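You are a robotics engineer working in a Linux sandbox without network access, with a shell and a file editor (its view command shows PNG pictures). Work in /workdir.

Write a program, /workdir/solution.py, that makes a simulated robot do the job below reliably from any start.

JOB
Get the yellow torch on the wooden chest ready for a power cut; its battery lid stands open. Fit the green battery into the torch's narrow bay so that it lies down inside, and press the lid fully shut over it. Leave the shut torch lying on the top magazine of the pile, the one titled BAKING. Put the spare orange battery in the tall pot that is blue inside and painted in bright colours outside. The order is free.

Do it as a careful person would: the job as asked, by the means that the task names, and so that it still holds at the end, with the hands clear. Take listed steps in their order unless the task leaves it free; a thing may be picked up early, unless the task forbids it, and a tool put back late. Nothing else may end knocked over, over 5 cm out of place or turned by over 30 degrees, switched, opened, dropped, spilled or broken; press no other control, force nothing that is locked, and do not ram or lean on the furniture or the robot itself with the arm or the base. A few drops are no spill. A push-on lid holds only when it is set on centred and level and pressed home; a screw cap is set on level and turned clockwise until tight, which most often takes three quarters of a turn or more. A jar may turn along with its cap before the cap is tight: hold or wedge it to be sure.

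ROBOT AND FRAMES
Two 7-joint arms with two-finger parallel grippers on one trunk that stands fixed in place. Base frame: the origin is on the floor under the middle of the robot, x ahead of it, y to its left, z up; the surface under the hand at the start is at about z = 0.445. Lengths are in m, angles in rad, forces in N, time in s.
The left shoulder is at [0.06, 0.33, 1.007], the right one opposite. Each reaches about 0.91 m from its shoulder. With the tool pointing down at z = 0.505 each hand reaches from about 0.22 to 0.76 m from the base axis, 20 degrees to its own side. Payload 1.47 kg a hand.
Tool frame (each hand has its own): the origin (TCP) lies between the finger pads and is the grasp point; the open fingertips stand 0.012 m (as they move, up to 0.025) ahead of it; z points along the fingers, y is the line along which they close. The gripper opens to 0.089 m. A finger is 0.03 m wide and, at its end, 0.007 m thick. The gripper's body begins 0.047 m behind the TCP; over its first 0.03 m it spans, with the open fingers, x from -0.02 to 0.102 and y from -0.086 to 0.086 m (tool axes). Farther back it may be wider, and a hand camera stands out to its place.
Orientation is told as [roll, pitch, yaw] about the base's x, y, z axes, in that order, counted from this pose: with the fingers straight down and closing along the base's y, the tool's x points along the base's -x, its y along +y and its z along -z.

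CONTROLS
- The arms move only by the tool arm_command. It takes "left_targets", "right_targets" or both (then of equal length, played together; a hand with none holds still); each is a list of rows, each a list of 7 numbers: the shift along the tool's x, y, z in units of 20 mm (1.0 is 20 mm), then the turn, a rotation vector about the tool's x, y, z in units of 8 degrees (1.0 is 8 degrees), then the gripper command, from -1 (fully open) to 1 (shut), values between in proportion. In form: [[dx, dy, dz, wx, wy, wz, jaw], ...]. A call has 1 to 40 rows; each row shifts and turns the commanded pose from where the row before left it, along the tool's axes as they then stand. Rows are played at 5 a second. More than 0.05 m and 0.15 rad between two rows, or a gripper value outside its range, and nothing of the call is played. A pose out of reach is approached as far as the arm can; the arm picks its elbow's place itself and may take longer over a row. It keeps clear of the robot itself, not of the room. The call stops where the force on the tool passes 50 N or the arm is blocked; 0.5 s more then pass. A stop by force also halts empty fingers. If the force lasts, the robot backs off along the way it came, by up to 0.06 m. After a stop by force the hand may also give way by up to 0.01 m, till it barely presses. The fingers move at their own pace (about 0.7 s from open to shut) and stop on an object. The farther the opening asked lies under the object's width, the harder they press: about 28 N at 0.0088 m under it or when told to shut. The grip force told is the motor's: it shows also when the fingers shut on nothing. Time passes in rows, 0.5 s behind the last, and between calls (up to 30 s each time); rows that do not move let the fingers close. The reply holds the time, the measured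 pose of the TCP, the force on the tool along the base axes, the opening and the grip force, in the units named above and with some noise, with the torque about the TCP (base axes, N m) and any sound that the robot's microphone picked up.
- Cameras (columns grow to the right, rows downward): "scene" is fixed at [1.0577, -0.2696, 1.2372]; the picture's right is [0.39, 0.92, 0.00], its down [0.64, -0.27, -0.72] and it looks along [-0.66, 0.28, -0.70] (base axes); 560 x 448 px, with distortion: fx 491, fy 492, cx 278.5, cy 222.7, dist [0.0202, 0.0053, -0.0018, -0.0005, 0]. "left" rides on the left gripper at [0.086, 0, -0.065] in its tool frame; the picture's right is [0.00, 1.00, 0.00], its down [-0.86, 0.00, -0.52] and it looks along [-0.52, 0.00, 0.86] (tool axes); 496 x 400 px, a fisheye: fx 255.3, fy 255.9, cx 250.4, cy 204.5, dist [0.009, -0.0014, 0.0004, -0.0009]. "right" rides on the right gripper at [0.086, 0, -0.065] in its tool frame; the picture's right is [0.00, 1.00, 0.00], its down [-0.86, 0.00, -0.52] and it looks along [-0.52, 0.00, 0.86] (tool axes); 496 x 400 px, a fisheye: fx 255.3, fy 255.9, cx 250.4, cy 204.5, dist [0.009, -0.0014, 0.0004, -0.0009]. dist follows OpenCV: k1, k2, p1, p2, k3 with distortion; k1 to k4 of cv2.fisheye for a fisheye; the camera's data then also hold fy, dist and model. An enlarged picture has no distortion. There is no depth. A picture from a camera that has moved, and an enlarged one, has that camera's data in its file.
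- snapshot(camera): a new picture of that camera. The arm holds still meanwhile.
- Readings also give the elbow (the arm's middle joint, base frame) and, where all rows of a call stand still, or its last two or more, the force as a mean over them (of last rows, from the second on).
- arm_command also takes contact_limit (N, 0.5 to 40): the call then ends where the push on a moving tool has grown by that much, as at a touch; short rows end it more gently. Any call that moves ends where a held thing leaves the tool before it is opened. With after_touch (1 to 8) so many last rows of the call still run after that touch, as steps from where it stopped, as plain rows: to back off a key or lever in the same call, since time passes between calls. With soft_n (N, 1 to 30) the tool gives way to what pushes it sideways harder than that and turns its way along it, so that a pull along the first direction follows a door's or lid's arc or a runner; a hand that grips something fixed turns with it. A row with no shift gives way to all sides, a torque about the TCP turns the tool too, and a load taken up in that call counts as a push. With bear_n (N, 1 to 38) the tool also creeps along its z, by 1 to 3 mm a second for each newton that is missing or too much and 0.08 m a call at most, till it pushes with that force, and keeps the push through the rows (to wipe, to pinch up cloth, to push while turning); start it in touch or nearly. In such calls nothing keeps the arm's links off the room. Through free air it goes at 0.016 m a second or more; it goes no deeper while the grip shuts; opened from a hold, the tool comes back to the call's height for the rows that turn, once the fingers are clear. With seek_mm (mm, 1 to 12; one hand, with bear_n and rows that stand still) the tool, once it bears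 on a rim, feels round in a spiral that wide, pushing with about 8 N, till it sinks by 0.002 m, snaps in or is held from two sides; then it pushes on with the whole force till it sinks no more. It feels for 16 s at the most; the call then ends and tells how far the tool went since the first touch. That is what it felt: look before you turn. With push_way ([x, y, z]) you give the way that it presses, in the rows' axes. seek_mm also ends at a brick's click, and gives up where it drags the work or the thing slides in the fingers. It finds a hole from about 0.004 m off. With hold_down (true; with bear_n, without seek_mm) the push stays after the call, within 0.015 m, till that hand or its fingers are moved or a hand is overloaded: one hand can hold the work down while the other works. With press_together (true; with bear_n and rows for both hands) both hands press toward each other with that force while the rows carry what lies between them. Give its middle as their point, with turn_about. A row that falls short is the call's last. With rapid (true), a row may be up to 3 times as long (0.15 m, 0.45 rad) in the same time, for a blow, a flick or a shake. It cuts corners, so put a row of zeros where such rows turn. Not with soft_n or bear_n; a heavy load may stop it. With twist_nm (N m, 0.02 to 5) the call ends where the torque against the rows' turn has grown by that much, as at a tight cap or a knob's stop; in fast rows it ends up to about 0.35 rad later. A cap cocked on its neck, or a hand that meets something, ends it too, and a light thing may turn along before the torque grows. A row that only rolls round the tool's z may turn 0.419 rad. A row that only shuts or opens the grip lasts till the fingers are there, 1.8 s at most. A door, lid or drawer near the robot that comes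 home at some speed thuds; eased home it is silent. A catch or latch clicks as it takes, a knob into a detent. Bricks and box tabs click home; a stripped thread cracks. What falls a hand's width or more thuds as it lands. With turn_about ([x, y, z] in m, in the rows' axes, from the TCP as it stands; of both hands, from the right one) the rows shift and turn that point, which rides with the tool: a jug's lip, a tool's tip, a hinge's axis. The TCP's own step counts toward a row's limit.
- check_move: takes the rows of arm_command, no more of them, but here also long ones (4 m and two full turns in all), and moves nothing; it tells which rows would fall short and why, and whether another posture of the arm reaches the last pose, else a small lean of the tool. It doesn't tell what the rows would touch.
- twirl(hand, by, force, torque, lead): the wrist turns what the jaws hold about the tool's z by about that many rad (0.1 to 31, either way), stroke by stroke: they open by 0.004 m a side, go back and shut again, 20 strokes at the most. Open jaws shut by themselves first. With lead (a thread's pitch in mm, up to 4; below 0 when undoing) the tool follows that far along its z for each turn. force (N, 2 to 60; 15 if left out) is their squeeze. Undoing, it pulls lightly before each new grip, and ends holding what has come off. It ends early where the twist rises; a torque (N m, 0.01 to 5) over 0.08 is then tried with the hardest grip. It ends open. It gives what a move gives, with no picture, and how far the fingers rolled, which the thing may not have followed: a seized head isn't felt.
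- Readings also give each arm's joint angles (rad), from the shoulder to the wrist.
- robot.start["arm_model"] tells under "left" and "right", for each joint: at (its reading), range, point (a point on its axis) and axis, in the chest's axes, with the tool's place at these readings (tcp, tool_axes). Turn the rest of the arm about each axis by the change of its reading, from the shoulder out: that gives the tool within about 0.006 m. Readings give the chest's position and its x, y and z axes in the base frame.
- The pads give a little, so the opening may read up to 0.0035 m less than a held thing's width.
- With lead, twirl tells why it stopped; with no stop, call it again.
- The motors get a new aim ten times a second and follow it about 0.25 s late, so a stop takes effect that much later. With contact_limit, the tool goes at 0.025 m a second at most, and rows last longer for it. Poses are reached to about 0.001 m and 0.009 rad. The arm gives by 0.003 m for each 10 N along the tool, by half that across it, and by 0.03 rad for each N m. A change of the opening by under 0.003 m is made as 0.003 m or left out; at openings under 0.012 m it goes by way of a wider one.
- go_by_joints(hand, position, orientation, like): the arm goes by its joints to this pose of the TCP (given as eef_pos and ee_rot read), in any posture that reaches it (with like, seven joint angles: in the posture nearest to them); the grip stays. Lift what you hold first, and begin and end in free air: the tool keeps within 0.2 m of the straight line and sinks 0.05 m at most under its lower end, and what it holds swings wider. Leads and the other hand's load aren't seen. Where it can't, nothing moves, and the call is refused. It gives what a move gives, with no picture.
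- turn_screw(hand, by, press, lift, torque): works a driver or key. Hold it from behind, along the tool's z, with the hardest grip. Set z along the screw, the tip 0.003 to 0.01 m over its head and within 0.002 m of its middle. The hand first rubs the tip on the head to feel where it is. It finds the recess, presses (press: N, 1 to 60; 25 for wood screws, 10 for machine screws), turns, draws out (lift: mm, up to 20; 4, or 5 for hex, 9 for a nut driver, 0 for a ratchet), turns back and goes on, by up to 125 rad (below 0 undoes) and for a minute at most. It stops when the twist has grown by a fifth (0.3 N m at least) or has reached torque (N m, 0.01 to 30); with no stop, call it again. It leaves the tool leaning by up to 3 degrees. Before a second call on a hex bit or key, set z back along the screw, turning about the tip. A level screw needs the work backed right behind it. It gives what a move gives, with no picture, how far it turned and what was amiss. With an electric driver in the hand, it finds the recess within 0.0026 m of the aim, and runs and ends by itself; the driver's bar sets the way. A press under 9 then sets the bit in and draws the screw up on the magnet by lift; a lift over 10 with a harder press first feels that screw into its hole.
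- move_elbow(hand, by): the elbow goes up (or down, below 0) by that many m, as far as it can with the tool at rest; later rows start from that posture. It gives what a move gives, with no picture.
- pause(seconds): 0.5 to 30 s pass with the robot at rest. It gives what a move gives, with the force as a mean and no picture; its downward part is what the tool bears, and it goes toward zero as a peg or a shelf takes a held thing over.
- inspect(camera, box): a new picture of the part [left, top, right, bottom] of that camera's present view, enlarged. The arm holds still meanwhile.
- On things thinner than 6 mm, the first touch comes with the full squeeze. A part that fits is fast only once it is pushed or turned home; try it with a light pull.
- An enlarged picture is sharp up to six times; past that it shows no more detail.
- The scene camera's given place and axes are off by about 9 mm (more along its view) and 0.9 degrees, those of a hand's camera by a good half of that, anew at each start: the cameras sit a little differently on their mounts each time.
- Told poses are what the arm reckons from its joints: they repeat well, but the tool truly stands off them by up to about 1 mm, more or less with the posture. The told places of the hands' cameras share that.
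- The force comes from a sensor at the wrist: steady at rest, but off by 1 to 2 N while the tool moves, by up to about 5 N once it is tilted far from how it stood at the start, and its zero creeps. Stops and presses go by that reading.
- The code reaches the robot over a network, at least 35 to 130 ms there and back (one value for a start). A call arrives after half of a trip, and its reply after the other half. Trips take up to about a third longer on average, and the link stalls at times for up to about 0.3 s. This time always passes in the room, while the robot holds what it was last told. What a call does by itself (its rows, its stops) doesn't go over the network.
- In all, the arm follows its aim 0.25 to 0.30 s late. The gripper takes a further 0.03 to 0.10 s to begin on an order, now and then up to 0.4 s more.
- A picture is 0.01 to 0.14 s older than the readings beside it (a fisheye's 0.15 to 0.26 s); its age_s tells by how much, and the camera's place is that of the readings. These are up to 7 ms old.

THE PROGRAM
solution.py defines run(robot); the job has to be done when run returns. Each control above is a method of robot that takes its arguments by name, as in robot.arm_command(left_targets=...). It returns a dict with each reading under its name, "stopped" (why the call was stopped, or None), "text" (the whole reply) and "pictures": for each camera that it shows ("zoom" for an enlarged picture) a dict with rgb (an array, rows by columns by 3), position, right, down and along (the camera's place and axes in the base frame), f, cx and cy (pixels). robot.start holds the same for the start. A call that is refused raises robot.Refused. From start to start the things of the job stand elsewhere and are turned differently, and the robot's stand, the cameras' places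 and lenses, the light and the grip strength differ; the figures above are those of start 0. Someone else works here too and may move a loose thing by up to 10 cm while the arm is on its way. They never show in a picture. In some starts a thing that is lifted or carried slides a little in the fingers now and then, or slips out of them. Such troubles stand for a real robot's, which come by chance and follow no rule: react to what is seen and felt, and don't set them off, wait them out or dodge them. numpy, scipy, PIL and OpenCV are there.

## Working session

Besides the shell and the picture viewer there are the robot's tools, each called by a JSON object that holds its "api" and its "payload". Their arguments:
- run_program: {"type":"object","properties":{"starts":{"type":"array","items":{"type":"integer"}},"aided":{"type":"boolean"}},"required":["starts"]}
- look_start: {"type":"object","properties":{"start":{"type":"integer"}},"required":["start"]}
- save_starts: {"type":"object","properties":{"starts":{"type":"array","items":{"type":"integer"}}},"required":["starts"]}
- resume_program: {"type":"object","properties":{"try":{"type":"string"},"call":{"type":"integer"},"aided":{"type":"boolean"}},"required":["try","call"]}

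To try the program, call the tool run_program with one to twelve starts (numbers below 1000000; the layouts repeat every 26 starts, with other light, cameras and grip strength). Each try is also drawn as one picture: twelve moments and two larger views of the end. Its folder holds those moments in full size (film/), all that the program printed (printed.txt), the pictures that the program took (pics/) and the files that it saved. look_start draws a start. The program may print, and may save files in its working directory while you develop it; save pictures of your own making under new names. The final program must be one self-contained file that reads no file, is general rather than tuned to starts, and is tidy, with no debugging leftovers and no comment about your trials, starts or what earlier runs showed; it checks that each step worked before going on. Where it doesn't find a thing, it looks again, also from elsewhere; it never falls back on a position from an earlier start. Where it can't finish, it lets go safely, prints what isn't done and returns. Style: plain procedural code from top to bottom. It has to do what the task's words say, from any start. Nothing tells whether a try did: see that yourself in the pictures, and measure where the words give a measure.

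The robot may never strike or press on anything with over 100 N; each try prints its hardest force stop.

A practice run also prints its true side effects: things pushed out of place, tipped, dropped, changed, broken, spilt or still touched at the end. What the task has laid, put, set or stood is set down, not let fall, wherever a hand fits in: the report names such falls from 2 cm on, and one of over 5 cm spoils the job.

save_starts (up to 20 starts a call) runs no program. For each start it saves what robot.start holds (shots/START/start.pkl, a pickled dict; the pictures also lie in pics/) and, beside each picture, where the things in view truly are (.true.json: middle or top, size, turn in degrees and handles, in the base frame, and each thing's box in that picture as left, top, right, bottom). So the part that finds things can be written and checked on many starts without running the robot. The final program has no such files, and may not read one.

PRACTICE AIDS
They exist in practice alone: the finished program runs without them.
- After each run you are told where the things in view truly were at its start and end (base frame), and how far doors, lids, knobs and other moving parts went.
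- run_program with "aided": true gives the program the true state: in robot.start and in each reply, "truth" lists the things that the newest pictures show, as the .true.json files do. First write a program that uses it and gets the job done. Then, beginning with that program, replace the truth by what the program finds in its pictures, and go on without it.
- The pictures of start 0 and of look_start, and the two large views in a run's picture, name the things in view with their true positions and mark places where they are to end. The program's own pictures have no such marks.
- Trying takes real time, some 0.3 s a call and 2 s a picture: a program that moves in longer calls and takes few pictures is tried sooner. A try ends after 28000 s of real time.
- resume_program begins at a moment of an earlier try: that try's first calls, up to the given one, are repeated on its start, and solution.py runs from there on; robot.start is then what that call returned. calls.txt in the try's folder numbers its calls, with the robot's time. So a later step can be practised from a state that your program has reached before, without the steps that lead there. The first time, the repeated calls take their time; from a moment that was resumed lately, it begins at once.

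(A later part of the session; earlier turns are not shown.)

```bash
cd /workdir && ls -la . dev && cat dev/p0_head.py dev/p1_cam.py
```

```text
.:
total 40
drwxr-xr-x  7 agent agent 4096 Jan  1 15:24 .
drwxr-xr-x 22 root  root  4096 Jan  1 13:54 ..
drwxr-xr-x  2 agent agent 4096 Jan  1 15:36 dev
drwxr-xr-x  2 agent agent 4096 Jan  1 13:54 pics
drwxr-xr-x 15 agent agent 4096 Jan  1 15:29 runs
drwxr-xr-x 15 agent agent 4096 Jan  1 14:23 shots
-rw-r--r--  1 agent agent 4960 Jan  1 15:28 solution.py
drwxr-xr-x  3 agent agent 4096 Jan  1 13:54 start0

dev:
total 3716
drwxr-xr-x 2 agent agent    4096 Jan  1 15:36 .
drwxr-xr-x 7 agent agent    4096 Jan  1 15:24 ..
-rw-r--r-- 1 agent agent    4960 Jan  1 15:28 collect.py
-rw-r--r-- 1 agent agent     755 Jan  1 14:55 g.py
-rw-r--r-- 1 agent agent    3039 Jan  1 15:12 lib0.py
-rw-r--r-- 1 agent agent 1688127 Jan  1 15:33 m1.png
-rw-r--r-- 1 agent agent 2031195 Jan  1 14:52 m2.png
-rw-r--r-- 1 agent agent     665 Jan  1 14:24 montage.py
-rw-r--r-- 1 agent agent     278 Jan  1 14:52 mp.py
-rw-r--r-- 1 agent agent    2776 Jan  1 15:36 p0_head.py
-rw-r--r-- 1 agent agent    6219 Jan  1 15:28 p1_cam.py
-rw-r--r-- 1 agent agent   10144 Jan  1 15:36 p2_find.py
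-rw-r--r-- 1 agent agent    1610 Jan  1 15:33 t_b.py
-rw-r--r-- 1 agent agent     944 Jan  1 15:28 t_cal.py
-rw-r--r-- 1 agent agent    1897 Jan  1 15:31 t_cal2.py
-rw-r--r-- 1 agent agent    2181 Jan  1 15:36 t_find.py
-rw-r--r-- 1 agent agent    1294 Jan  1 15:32 t_ov.py
-rw-r--r-- 1 agent agent     839 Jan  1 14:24 truth.py
"""Fit the green battery into the torch, shut the lid, lay the torch on the magazines, pot the spare battery.

A pose is [x, y, z, yaw, roll, pitch] in the base frame. A battery's own x points to its plus end, the torch's
from its head to the lid's hinge, where the bay is marked plus. A hand at the same yaw lies along the thing,
with its camera over the minus end or the head.
"""
import cv2
import numpy as np
from scipy.optimize import least_squares
from scipy.spatial.transform import Rotation

# The chest's top and the part of it that is searched (x from, x to, y from, y to).
TABLE = 0.445
AREA = (0.20, 0.86, -0.44, 0.56)

# Battery: its radius, half its length, and the label's and the stripes' edges along it.
CELL_RADIUS = 0.0166
CELL_HALF = 0.0305
LABEL = (-0.0266, 0.0136)
STRIPES = ((-0.0244, -0.0226), (0.0092, 0.0112))

# Torch, measured from the middle of its underside.
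BODY_HALF = 0.0275
BAY_MIDDLE = 0.020
BAY_HALF = (0.033, 0.0197)
RIM = 0.041
HINGE = np.array([0.061, 0.0, 0.045])
LID_LENGTH = 0.081
LID_OPEN = np.radians(100)

# Pot and magazine pile.
POT_RADIUS = 0.056
POT_TOP = TABLE + 0.150
PILE_HALF = (0.145, 0.1075)
PILE_TOP = TABLE + 0.0375

# The height of each thing's own origin while it lies on the chest.
REST = {'pile': PILE_TOP, 'pot': POT_TOP, 'torch': TABLE, 'green': TABLE + 0.0157, 'orange': TABLE + 0.0157}


# ---------------------------------------------------------------- geometry

def turn_of(pose):
    return Rotation.from_euler('ZXY', pose[3:]).as_matrix()


def placed(pose, points):
    """Points of a thing's own frame in the base frame."""
    return np.asarray(points) @ turn_of(pose).T + pose[:3]


def within(pose, points):
    """Base-frame points in a thing's own frame."""
    return (np.asarray(points) - pose[:3]) @ turn_of(pose)


def nearest_turn(angle, reference):
    """The same angle, wound by whole turns to lie nearest the reference."""
    return angle + 2 * np.pi * np.round((reference - angle) / (2 * np.pi))


def lattice(*ranges):
    return np.stack(np.meshgrid(*ranges, indexing='ij'), axis=-1).reshape(-1, len(ranges))


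def ring(radius, count=24):
    angles = np.arange(count) * 2 * np.pi / count
    return radius * np.stack([np.cos(angles), np.sin(angles), 0 * angles], axis=1)


def arcs(stations, angles):
    """Points on a battery's skin at stations along it and angles from its top."""
    x, angle = lattice(stations, angles).T
    return np.stack([x, CELL_RADIUS * np.sin(angle), CELL_RADIUS * np.cos(angle)], axis=1)


def on_lid(angle, along, above=0.0, across=0.0):
    """A point of the lid, opened by that angle, in the torch's frame."""
    return HINGE + [above * np.sin(angle) - along * np.cos(angle), across,
                    above * np.cos(angle) + along * np.sin(angle)]


# ---------------------------------------------------------------- cameras

def camera_axes(cam):
    return np.stack([cam['right'], cam['down'], cam['along']], axis=1)


def remounted(cam, mount):
    """The camera shifted and turned, in its own axes, by the six numbers of mount."""
    old = camera_axes(cam)
    new = old @ Rotation.from_rotvec(mount[3:]).as_matrix()
    return dict(cam, position=cam['position'] + old @ mount[:3],
                right=new[:, 0], down=new[:, 1], along=new[:, 2])


def project(cam, points):
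    """Columns and rows of base-frame points in a picture."""
    local = (np.asarray(points, np.float32) - np.float32(cam['position'])) @ np.float32(camera_axes(cam))
    x, y, z = local[..., 0], local[..., 1], local[..., 2]
    k = np.float32(cam.get('dist', np.zeros(5)))
    if cam.get('model') == 'fisheye':
        radius = np.maximum(np.hypot(x, y), 1e-9)
        angle = np.arctan2(radius, z)
        s = angle * angle
        scale = angle * (1 + s * (k[0] + s * (k[1] + s * (k[2] + s * k[3])))) / radius
        u, v = x * scale, y * scale
    else:
        z = np.maximum(z, 1e-3)
        x, y = np.clip(x / z, -2, 2), np.clip(y / z, -2, 2)
        s = x * x + y * y
        scale = 1 + s * (k[0] + s * (k[1] + s * k[4]))
        u = x * scale + 2 * k[2] * x * y + k[3] * (s + 2 * x * x)
        v = y * scale + 2 * k[3] * x * y + k[2] * (s + 2 * y * y)
    return np.float32(cam['f'] * u + cam['cx']), np.float32(cam.get('fy', cam['f']) * v + cam['cy'])


def sample(image, cam, points):
    """Values of an image at a two-dimensional array of base-frame points."""
    columns, rows = project(cam, points)
    return cv2.remap(image, columns, rows, cv2.INTER_LINEAR, borderMode=cv2.BORDER_CONSTANT)


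def on_level(cam, rays, height):
    """Where rays, given in the camera's axes, meet a level plane."""
    rays = rays @ camera_axes(cam).T
    return cam['position'] + rays * ((height - cam['position'][2]) / rays[:, 2:])


def level_grid(height, step):
    x, y = np.meshgrid(np.arange(AREA[0], AREA[1], step), np.arange(AREA[2], AREA[3], step), indexing='ij')
    return np.dstack([x, y, np.full_like(x, height)])


def unobstructed(cam):
    """1 where a picture shows the room rather than the fingers or the fisheye's dark corners."""
    rows, columns = np.indices(cam['rgb'].shape[:2])
    if cam.get('model') != 'fisheye':
        return np.ones(rows.shape, np.float32)
    u, v = (columns - cam['cx']) / cam['f'], (rows - cam['cy']) / cam['f']
    return np.float32((np.hypot(u, v) < 1.02) & ((v < 0.1) | ((v < 0.55) & (np.abs(u) < 0.25))))


def grain_map(cam, grid):
    """The wood grain seen from straight above, and where there is bare wood."""
    hue, colour, light = cv2.split(cv2.cvtColor(cam['rgb'], cv2.COLOR_RGB2HSV))
    wood = ((hue > 4) & (hue < 20) & (colour > 70)) | (light < 60)
    grey = sample(np.log(np.float32(cam['rgb'][..., 1]) + 30), cam, grid)
    grain = cv2.GaussianBlur(grey, (0, 0), 1.0) - cv2.GaussianBlur(grey, (0, 0), 5.0)
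    seen = sample(unobstructed(cam), cam, grid)
    return np.clip(grain, -0.12, 0.12), sample(np.float32(wood), cam, grid) * seen


def match_grain(first, second, reach, half=22):
    """Cells of one grain map with their shifts in another and the sharpness of each match."""
    matches = []
    edge = half + reach
    wood = cv2.blur(np.minimum(first[1], second[1]), (2 * half + 9,) * 2)
    for i in range(edge, wood.shape[0] - edge, half):
        for j in range(edge, wood.shape[1] - edge, half):
            if wood[i, j] < 0.97:
                continue
            fit = cv2.matchTemplate(second[0][i - edge:i + edge + 1, j - edge:j + edge + 1],
                                    first[0][i - half:i + half + 1, j - half:j + half + 1], cv2.TM_CCOEFF_NORMED)
            a, b = np.unravel_index(fit.argmax(), fit.shape)
            if fit[a, b] < 0.75 or min(a, b) == 0 or max(a, b) == 2 * reach:
                continue
            peak = fit[a - 1:a + 2, b - 1:b + 2]
            slope = np.array([peak[2, 1] - peak[0, 1], peak[1, 2] - peak[1, 0]]) / 2
            cross = (peak[0, 2] + peak[2, 0] - peak[0, 0] - peak[2, 2]) / 4
            bend = np.array([[2 * peak[1, 1] - peak[0, 1] - peak[2, 1], cross],
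                             [cross, 2 * peak[1, 1] - peak[1, 0] - peak[1, 2]]])
            if np.linalg.eigvalsh(bend)[0] > 0.002:
                shift = np.array([a, b]) - reach + np.linalg.solve(bend, slope)
                matches.append(((i, j), shift, np.linalg.cholesky(bend / np.trace(bend))))
    return matches


def find_mount(cams):
    """How a hand's camera sits off its told place: the offset that makes all views of the wood agree."""
    step = 0.001
    grid = level_grid(TABLE, step)
    mount = np.zeros(6)
    for reach in (24, 5):
        views = [remounted(cam, mount) for cam in cams]
        maps = [grain_map(view, grid) for view in views]
        pairs = []
        for a in range(len(cams)):
            for b in range(a):
                matches = match_grain(maps[a], maps[b], reach)
                if matches:
                    here = np.array([grid[cell] for cell, _, _ in matches])
                    there = here + step * np.array([[*shift, 0] for _, shift, _ in matches])
                    pairs.append((a, (here - views[a]['position']) @ camera_axes(views[a]),
                                  b, (there - views[b]['position']) @ camera_axes(views[b]),
                                  np.array([weight for _, _, weight in matches])))

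        def misfit(trial):
            moved = [remounted(cam, trial) for cam in cams]
            errors = [trial / np.repeat([0.006, 0.012], 3)]
            for a, rays_a, b, rays_b, weights in pairs:
                apart = on_level(moved[a], rays_a, TABLE) - on_level(moved[b], rays_b, TABLE)
                errors.append(np.einsum('ni,nij->nj', apart[:, :2], weights).ravel() / 0.0005)
            return np.concatenate(errors)

        for loss in ('soft_l1', 'cauchy'):
            result = least_squares(misfit, mount, loss=loss, x_scale=0.003)
            mount = result.x
    agreeing = int((np.abs(result.fun[6:]).reshape(-1, 2).max(axis=1, initial=0) < 2).sum())
    return mount, agreeing
```

```bash
cd /workdir && cat dev/p2_find.py dev/collect.py
```

```text
# ---------------------------------------------------------------- finding things

def ramp(values, zero, one):
    return np.clip((values - zero) / (one - zero), 0, 1)


def with_colours(cam):
    """The picture with maps, from 0 to 1, of the colours that tell the things apart."""
    rgb = cv2.GaussianBlur(np.float32(cam['rgb']) / 255, (0, 0), 0.6)
    hue, colour, light = cv2.split(cv2.cvtColor(rgb, cv2.COLOR_RGB2HSV))
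    fine = cv2.morphologyEx(rgb[..., 2], cv2.MORPH_TOPHAT, np.ones((2 * int(cam['f'] / 80) + 1,) * 2))
    maps = {'yellow': ramp(hue, 35, 42) * ramp(hue, 72, 62) * ramp(colour, 0.35, 0.55),
            'green': ramp(hue, 85, 105) * ramp(hue, 170, 155) * ramp(colour, 0.12, 0.3),
            'blue': ramp(hue, 170, 182) * ramp(hue, 222, 210) * ramp(colour, 0.2, 0.35),
            'orange': ramp(hue, 14, 20) * ramp(hue, 38, 32) * ramp(colour, 0.45, 0.65) * ramp(light, 0.4, 0.65),
            'black': ramp(light, 0.5, 0.35) * ramp(colour, 0.55, 0.35),
            'silver': ramp(colour, 0.55, 0.25) * ramp(light, 0.22, 0.36),
            'white': ramp(colour, 0.25, 0.15) * ramp(light, 0.45, 0.6),
            'stripe': ramp(fine, 0.03, 0.16),
            'light': light, 'pale': rgb[..., 2]}
    maps['print'] = cv2.dilate(maps['stripe'], np.ones((5, 5))) * maps['orange']
    seen = unobstructed(cam)
    return dict(cam, maps={name: np.float32(image) for name, image in maps.items()},
                stacks={name: np.float32(np.dstack([image * seen, seen])) for name, image in maps.items()})


def outline(half_length, half_width):
    """Points round a rectangle in its own frame."""
    return np.vstack([lattice(np.linspace(-half_length, half_length, 9), [-half_width, half_width], [0.0]),
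                      lattice([-half_length, half_length], np.linspace(-half_width, half_width, 7), [0.0])])


def looks_of(name):
    """What a thing looks like: (colour, points, whether the colour is there or not) for each of its parts."""
    if name == 'pot':
        return [('blue', ring(POT_RADIUS - 0.003, 36), True), ('blue', ring(POT_RADIUS - 0.014), True),
                ('blue', ring(POT_RADIUS + 0.003, 36), False)]
    if name == 'pile':
        length, width = PILE_HALF
        return [('white', outline(length - 0.006, width - 0.006), True),
                ('white', outline(length + 0.022, width + 0.022), False),
                ('stripe', lattice(np.linspace(-0.11, 0.11, 9), np.linspace(-0.08, 0.08, 7), [0.0]), True)]
    if name == 'torch':
        along = np.linspace(-0.012, 0.057, 7)
        beside = np.vstack([lattice(along, [-0.034, 0.034], [0.0, RIM]),
                            lattice([-0.028], [-0.02, 0.0, 0.02], [0.052] * 4)])
        return [('yellow', lattice(along, [-0.024, 0.024], [0.004, RIM]), True),
                ('yellow', lattice([-0.015, 0.057], [-0.02, -0.007, 0.007, 0.02], [RIM]), True),
                ('black', lattice([-0.056, -0.042, -0.027], [-0.025, -0.012, 0.012, 0.025], [0.052]), True),
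                ('yellow', beside, False)]
    top = np.linspace(-0.6, 0.6, 5)
    return [(name, arcs([-0.018, -0.012, 0.0, 0.005], top * 1.3), True),
            ('stripe', arcs([np.mean(STRIPES[0])], top * 1.3), True),
            ('stripe', arcs([np.mean(STRIPES[1])], top * 1.3), True),
            ('silver', arcs([0.017, 0.021, 0.026], top * 0.8), True),
            ('silver', np.vstack([lattice([0.037], [-0.008, 0.008], [0.015]),
                                  lattice([0.02], [-0.027, 0.027], [0.0])]), False)]


def likeness(name, views, spots):
    """How well a thing at each of the spots [x, y, yaw] matches the two views that show it best."""
    cos, sin = np.cos(spots[:, 2:]), np.sin(spots[:, 2:])
    scores = np.ones((len(views), len(spots)))
    parts = looks_of(name)
    for colour, points, present in parts:
        x, y, z = points.T
        where = np.dstack([spots[:, :1] + cos * x - sin * y, spots[:, 1:2] + sin * x + cos * y,
                           np.broadcast_to(REST[name] + z, (len(spots), len(z)))])
        for score, view in zip(scores, views):
            values, seen = cv2.split(sample(view['stacks'][colour], view, where))
            share = seen.mean(axis=1)
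            found = values.mean(axis=1) / np.maximum(share, 0.01)
            score *= (found if present else 1 - 0.9 * found) * ramp(share, 0.35, 0.7)
    return np.sort(np.maximum(scores, 0) ** (1 / len(parts)), axis=0)[-2:].mean(axis=0)


def seeds_for(name, views, pile):
    """The places where a thing's colour is strongest."""
    colour, height, size = {'pot': ('blue', POT_TOP, 0.08), 'pile': ('white', PILE_TOP, 0.2),
                            'torch': ('yellow', TABLE + RIM, 0.05), 'green': ('green', TABLE + 0.027, 0.024),
                            'orange': ('print', TABLE + 0.027, 0.03)}[name]
    step = 0.004
    grid = level_grid(height, step)
    cells = int(size / step) | 1
    strength = sum(cv2.blur(sample(view['stacks'][colour], view, grid)[..., 0], (cells, cells)) for view in views)
    if pile is not None and name in ('green', 'orange'):
        strength[(np.abs(within(pile, grid))[..., :2] < np.add(PILE_HALF, 0.015)).all(axis=2)] = 0
    seeds = []
    while len(seeds) < (14 if name == 'orange' else 5) and strength.max() > 0.03:
        i, j = np.unravel_index(strength.argmax(), strength.shape)
        seeds.append(grid[i, j, :2])
        cv2.circle(strength, (int(j), int(i)), int(0.8 * cells), 0, -1)
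    return seeds, size


def search(name, views, pile=None):
    """The likeliest pose of a thing on the chest, and its score from 0 to 1."""
    seeds, size = seeds_for(name, views, pile)
    yaws = {'pot': [0.0], 'pile': np.arange(12) * np.pi / 12}.get(name, np.arange(24) * np.pi / 12)
    best, best_score = np.zeros(3), 0.0
    for seed in seeds:
        step = np.array([size / 9, size / 9, 0 if name == 'pot' else np.pi / 12])
        spots = lattice(*(middle + step[0] * np.arange(-5, 6) for middle in seed), yaws)
        for _ in range(6):
            scores = likeness(name, views, spots)
            spot, score = spots[scores.argmax()], scores.max()
            if score < 0.6 * best_score:
                break
            step = step / 2
            spots = spot + step * lattice(*[np.arange(-2, 3)] * 3)
        if score > best_score:
            best, best_score = spot, score
    return np.array([best[0], best[1], REST[name], best[2], 0.0, 0.0]), best_score


def cell_edges(view, pose):
    """Edges on a battery's label that face the camera: (colour, points, way along, way to more of the colour)."""
    eye = within(pose, view['position'])
    spread = np.arccos(min(1.0, CELL_RADIUS / np.hypot(eye[1], eye[2]))) - 0.12
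    angles = np.arctan2(eye[1], eye[2]) + np.linspace(-spread, spread, 25)
    along = np.stack([0 * angles, np.cos(angles), -np.sin(angles)], axis=1)
    return [('pale', arcs([station], angles), along, np.array([way, 0.0, 0.0]))
            for stripe in STRIPES for station, way in zip(stripe, (1, -1))]


def bay_edges(last):
    """Edges of the bay's rim as seen from over the torch's head, up to a station along the torch."""
    x, y = np.eye(3)[:2]
    near, far = BAY_MIDDLE - BAY_HALF[0], BAY_MIDDLE + BAY_HALF[0]
    along, across = np.linspace(near + 0.002, min(last, far - 0.002), 16), np.linspace(-0.017, 0.017, 24)
    edges = [('light', lattice([near], across, [RIM]), y, -x)]
    for side in (-1, 1):
        edges.append(('yellow', lattice(along, [side * BODY_HALF], [RIM]), x, -side * y))
        edges.append(('light', lattice(along, [side * BAY_HALF[1]], [RIM]), x, side * y))
    if last > far:
        edges.append(('yellow', lattice([HINGE[0]], across, [RIM]), y, -x))
    return edges


def fit_edges(view, edges, guess, doubt, reaches):
    """The pose, about doubt off the guess, that lays the edges on the picture's, and the share that then fit."""
    def pixels(pose, points):
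        return np.stack(project(view, placed(pose, points)), axis=-1).astype(float)

    points = np.vstack([edge[1] for edge in edges])
    per_metre = view['f'] / np.linalg.norm(placed(guess, points).mean(axis=0) - view['position'])
    change = np.zeros(6)
    for reach in reaches:
        pose = guess + change * doubt
        offsets = np.arange(-reach * per_metre - 1.5, reach * per_metre + 1.5, 0.5)
        normals, targets, weights = [], [], []
        for colour, part, along, inward in edges:
            at = pixels(pose, part)
            normal = (pixels(pose, part + 0.001 * along) - at) @ [[0, 1], [-1, 0]]
            normal *= np.sign((normal * (pixels(pose, part + 0.001 * inward) - at)).sum(axis=1))[:, None]
            normal /= np.maximum(np.linalg.norm(normal, axis=1), 1e-9)[:, None]
            lines = np.float32(at[:, None] + offsets[:, None] * normal[:, None])
            profile = cv2.remap(view['maps'][colour], lines, None, cv2.INTER_LINEAR, borderMode=cv2.BORDER_REPLICATE)
            rise = cv2.GaussianBlur(np.gradient(profile, axis=1), (9, 1), 1.5)
            peak = (rise * (1 - 0.5 * (offsets / offsets[-1]) ** 2))[:, 1:-1].argmax(axis=1) + 1
            before, top, after = (rise[np.arange(len(peak)), peak + k] for k in (-1, 0, 1))
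            nudge = np.clip((after - before) / np.maximum(4 * top - 2 * before - 2 * after, 1e-6), -1, 1)
            normals.append(normal)
            targets.append(at + normal * (offsets[peak] + 0.5 * nudge)[:, None])
            weights.append(ramp(top, 0.004, 0.016))
        normals, targets, weights = np.vstack(normals), np.vstack(targets), np.concatenate(weights)
        for _ in range(4):
            def gaps(trial):
                return ((pixels(guess + trial * doubt, points) - targets) * normals).sum(axis=1) / per_metre

            gap = gaps(change)
            slopes = np.stack([gaps(change + 0.1 * unit) - gaps(change - 0.1 * unit) for unit in np.eye(6)], 1) / 0.2
            trust = weights / (1 + (gap / (0.3 * reach)) ** 2) ** 2 / 0.0004 ** 2
            change -= np.linalg.solve(slopes.T * trust @ slopes + np.eye(6), slopes.T * trust @ gap + change)
    return guess + change * doubt, float(np.mean((np.abs(gaps(change)) < 0.0006) & (weights > 0.3)))
import numpy as np, cv2, pickle
from scipy.spatial.transform import Rotation
SIDE={'right':-1,'left':1}
DOWN=np.diag([-1.,1,-1])
now={}; aim={}; gap={}
def axes(p): return Rotation.from_euler('ZXY',p[3:]).as_matrix()@DOWN
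def mid_yaw(h,p): return np.arctan2(p[1]-SIDE[h]*0.33,p[0]-0.06)+SIDE[h]*(np.pi-0.3)
def near(a,b): return a+2*np.pi*round((b-a)/(2*np.pi))
def measured(h):
    p=np.r_[now[h+'_eef_pos'],Rotation.from_euler('xyz',now[h+'_ee_rot']).as_euler('ZXY')]
    p[3]=near(p[3],mid_yaw(h,p)+SIDE[h]*now[h+'_joint angles'][6]); return p
def rows(a,b,w,step,turn=0.13):
    n=max(1,int(np.ceil(max(np.linalg.norm(b[:3]-a[:3])/step,np.linalg.norm(b[3:]-a[3:])/turn))))
    P=np.linspace(a,b,n+1); out=[]
    for p,q in zip(P,P[1:]):
        R=axes(p)
        out.append(np.r_[R.T@(q[:3]-p[:3])/0.02,Rotation.from_matrix(R.T@axes(q)).as_rotvec()/np.radians(8),np.clip(1-2*w/0.089,-1,1)].tolist())
    return out
def move(robot,h,p,w=None,step=0.04,**kw):
    p=np.array(p,float)
    if w is not None: gap[h]=w
    R=rows(aim[h],p,gap[h],step)
    for k in range(0,len(R),40):
        now.update(robot.arm_command(**{h+'_targets':R[k:k+40]},**kw))
        if now['stopped']: break
    e=measured(h)-p
    bad=now['stopped'] or np.abs(e[:3]).max()>0.004 or np.abs(e[3:]).max()>0.03
    aim[h]=measured(h) if bad else p
    if bad: print('BAD',h,np.round(p,3),np.round(e,3),now['stopped'],now[h+'_joint angles'],[l for l in now['text'].split('\n') if not l.startswith(('left_','right_','chest','clock'))])
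    return not bad
def ok(robot,h,ps):
    a=aim[h];R=[]
    for p in ps:
        p=np.array(p,float);R+=rows(a,p,0.089,1.0,1.5);a=p
    return 'every row' in robot.check_move(**{h+'_targets':R})['text']
def project(c,P):
    P=np.atleast_2d(P)-c['position']
    x,y,z=P@c['right'],P@c['down'],P@c['along']
    d=c['dist']; r=np.hypot(x,y); t=np.arctan2(r,z)
    s=t*(1+d[0]*t**2+d[1]*t**4+d[2]*t**6+d[3]*t**8)/np.maximum(r,1e-9)
    return np.stack([c['f']*x*s+c['cx'],c['fy']*y*s+c['cy']],-1)
def run(robot):
    now.update(robot.start); log=[]; truth={}
    def note(r):
        for t in r['truth']:
            key=t['name']
            if key=='magazine' and t['centre'][2]<0.478: continue
            if key=='rechargeable battery':
                ks=[k for k in truth if k.startswith('bat') and k[3] in '01']
                best=min(ks,key=lambda k:np.linalg.norm(np.subtract(truth[k]['centre'],t['centre']))) if ks else None
                if best is None or (len(ks)<2 and np.linalg.norm(np.subtract(truth[best]['centre'],t['centre']))>0.01): best='bat%d'%len(ks)
                key=best
            if key in truth and 'centre' in t and np.linalg.norm(np.subtract(truth[key]['centre'],t['centre']))>0.003 and 'lid' not in key and 'switch' not in key: print('MOVED',key,truth[key]['centre'],t['centre'],now['clock'],now['right_eef_pos'])
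            truth[key]=t
    def snap(h,tag,P=None,half=70):
        now.update(robot.pause(seconds=0.6)); r=robot.snapshot(camera=h); note(r); c=r['pictures'][h]
        log.append(dict(tag=tag,hand=h,pic=c,pose=measured(h),truth=dict(truth),w=now[h+'_opening']))
        if P is not None:
            u,v=project(c,P)[0]
            r=robot.inspect(camera=h,box=[int(max(0,u-half)),int(max(0,v-half)),int(min(496,u+half)),int(min(400,v+half))]); note(r)
            log.append(dict(tag=tag+'_zoom',hand=h,pic=r['pictures']['zoom'],pose=measured(h),truth=dict(truth),w=now[h+'_opening']))
    note(robot.start)
    for h in SIDE: aim[h]=measured(h); gap[h]=0.089
    log.append(dict(tag='scene',hand=None,pic=robot.start['pictures']['scene'],truth=dict(truth)))
    park=lambda h: move(robot,h,[0.40,SIDE[h]*0.46,0.85,SIDE[h]*1.6,0,0])
    park('right')
    for h in ('left','right'):
        s=SIDE[h]
        for v in [(0.44,0.20,0.82,0.45),(0.50,0.0,0.72,1.9),(0.56,0.17,0.77,3.5),(0.46,0.24,0.71,4.7)]:
            move(robot,h,[v[0],s*v[1],v[2],s*v[3],0,0]); snap(h,'survey')
        if h=='left': park(h)
    h='right'
    def over(key,z,tag,half,back=0.0):
        t=truth[key]; a=np.radians(t['yaw']+90); c=np.array(t['centre'])
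        for pull in (0,0.03,0.06,0.1):
            d=c[:2]-[0.06,-0.33]; d/=np.linalg.norm(d)
            p=np.r_[c[:2]-back*np.array([np.cos(a),np.sin(a)])-pull*d,z,0,0,0]; p[3]=near(a,mid_yaw(h,p))
            top=p.copy(); top[2]=0.68
            if ok(robot,h,[top,p]):
                move(robot,h,top); snap(h,tag+'_high')
                t=truth[key]
                if np.linalg.norm(np.array(t['centre'])-c)>0.003: return over(key,z,tag,half,back)
                if z<0.68: move(robot,h,p)
                snap(h,tag,truth[key]['centre']+np.array([0,0,0.01]),half)
                if z<0.68: move(robot,h,top)
                return
        print('no way',key,t)
    over('bat0',0.645,'bat0',45); over('bat1',0.645,'bat1',45)
    over('torch',0.645,'torch',85,0.0)
    over('painted pot',0.68,'pot',110,0.02)
    pickle.dump(log,open('log.pkl','wb'))
```

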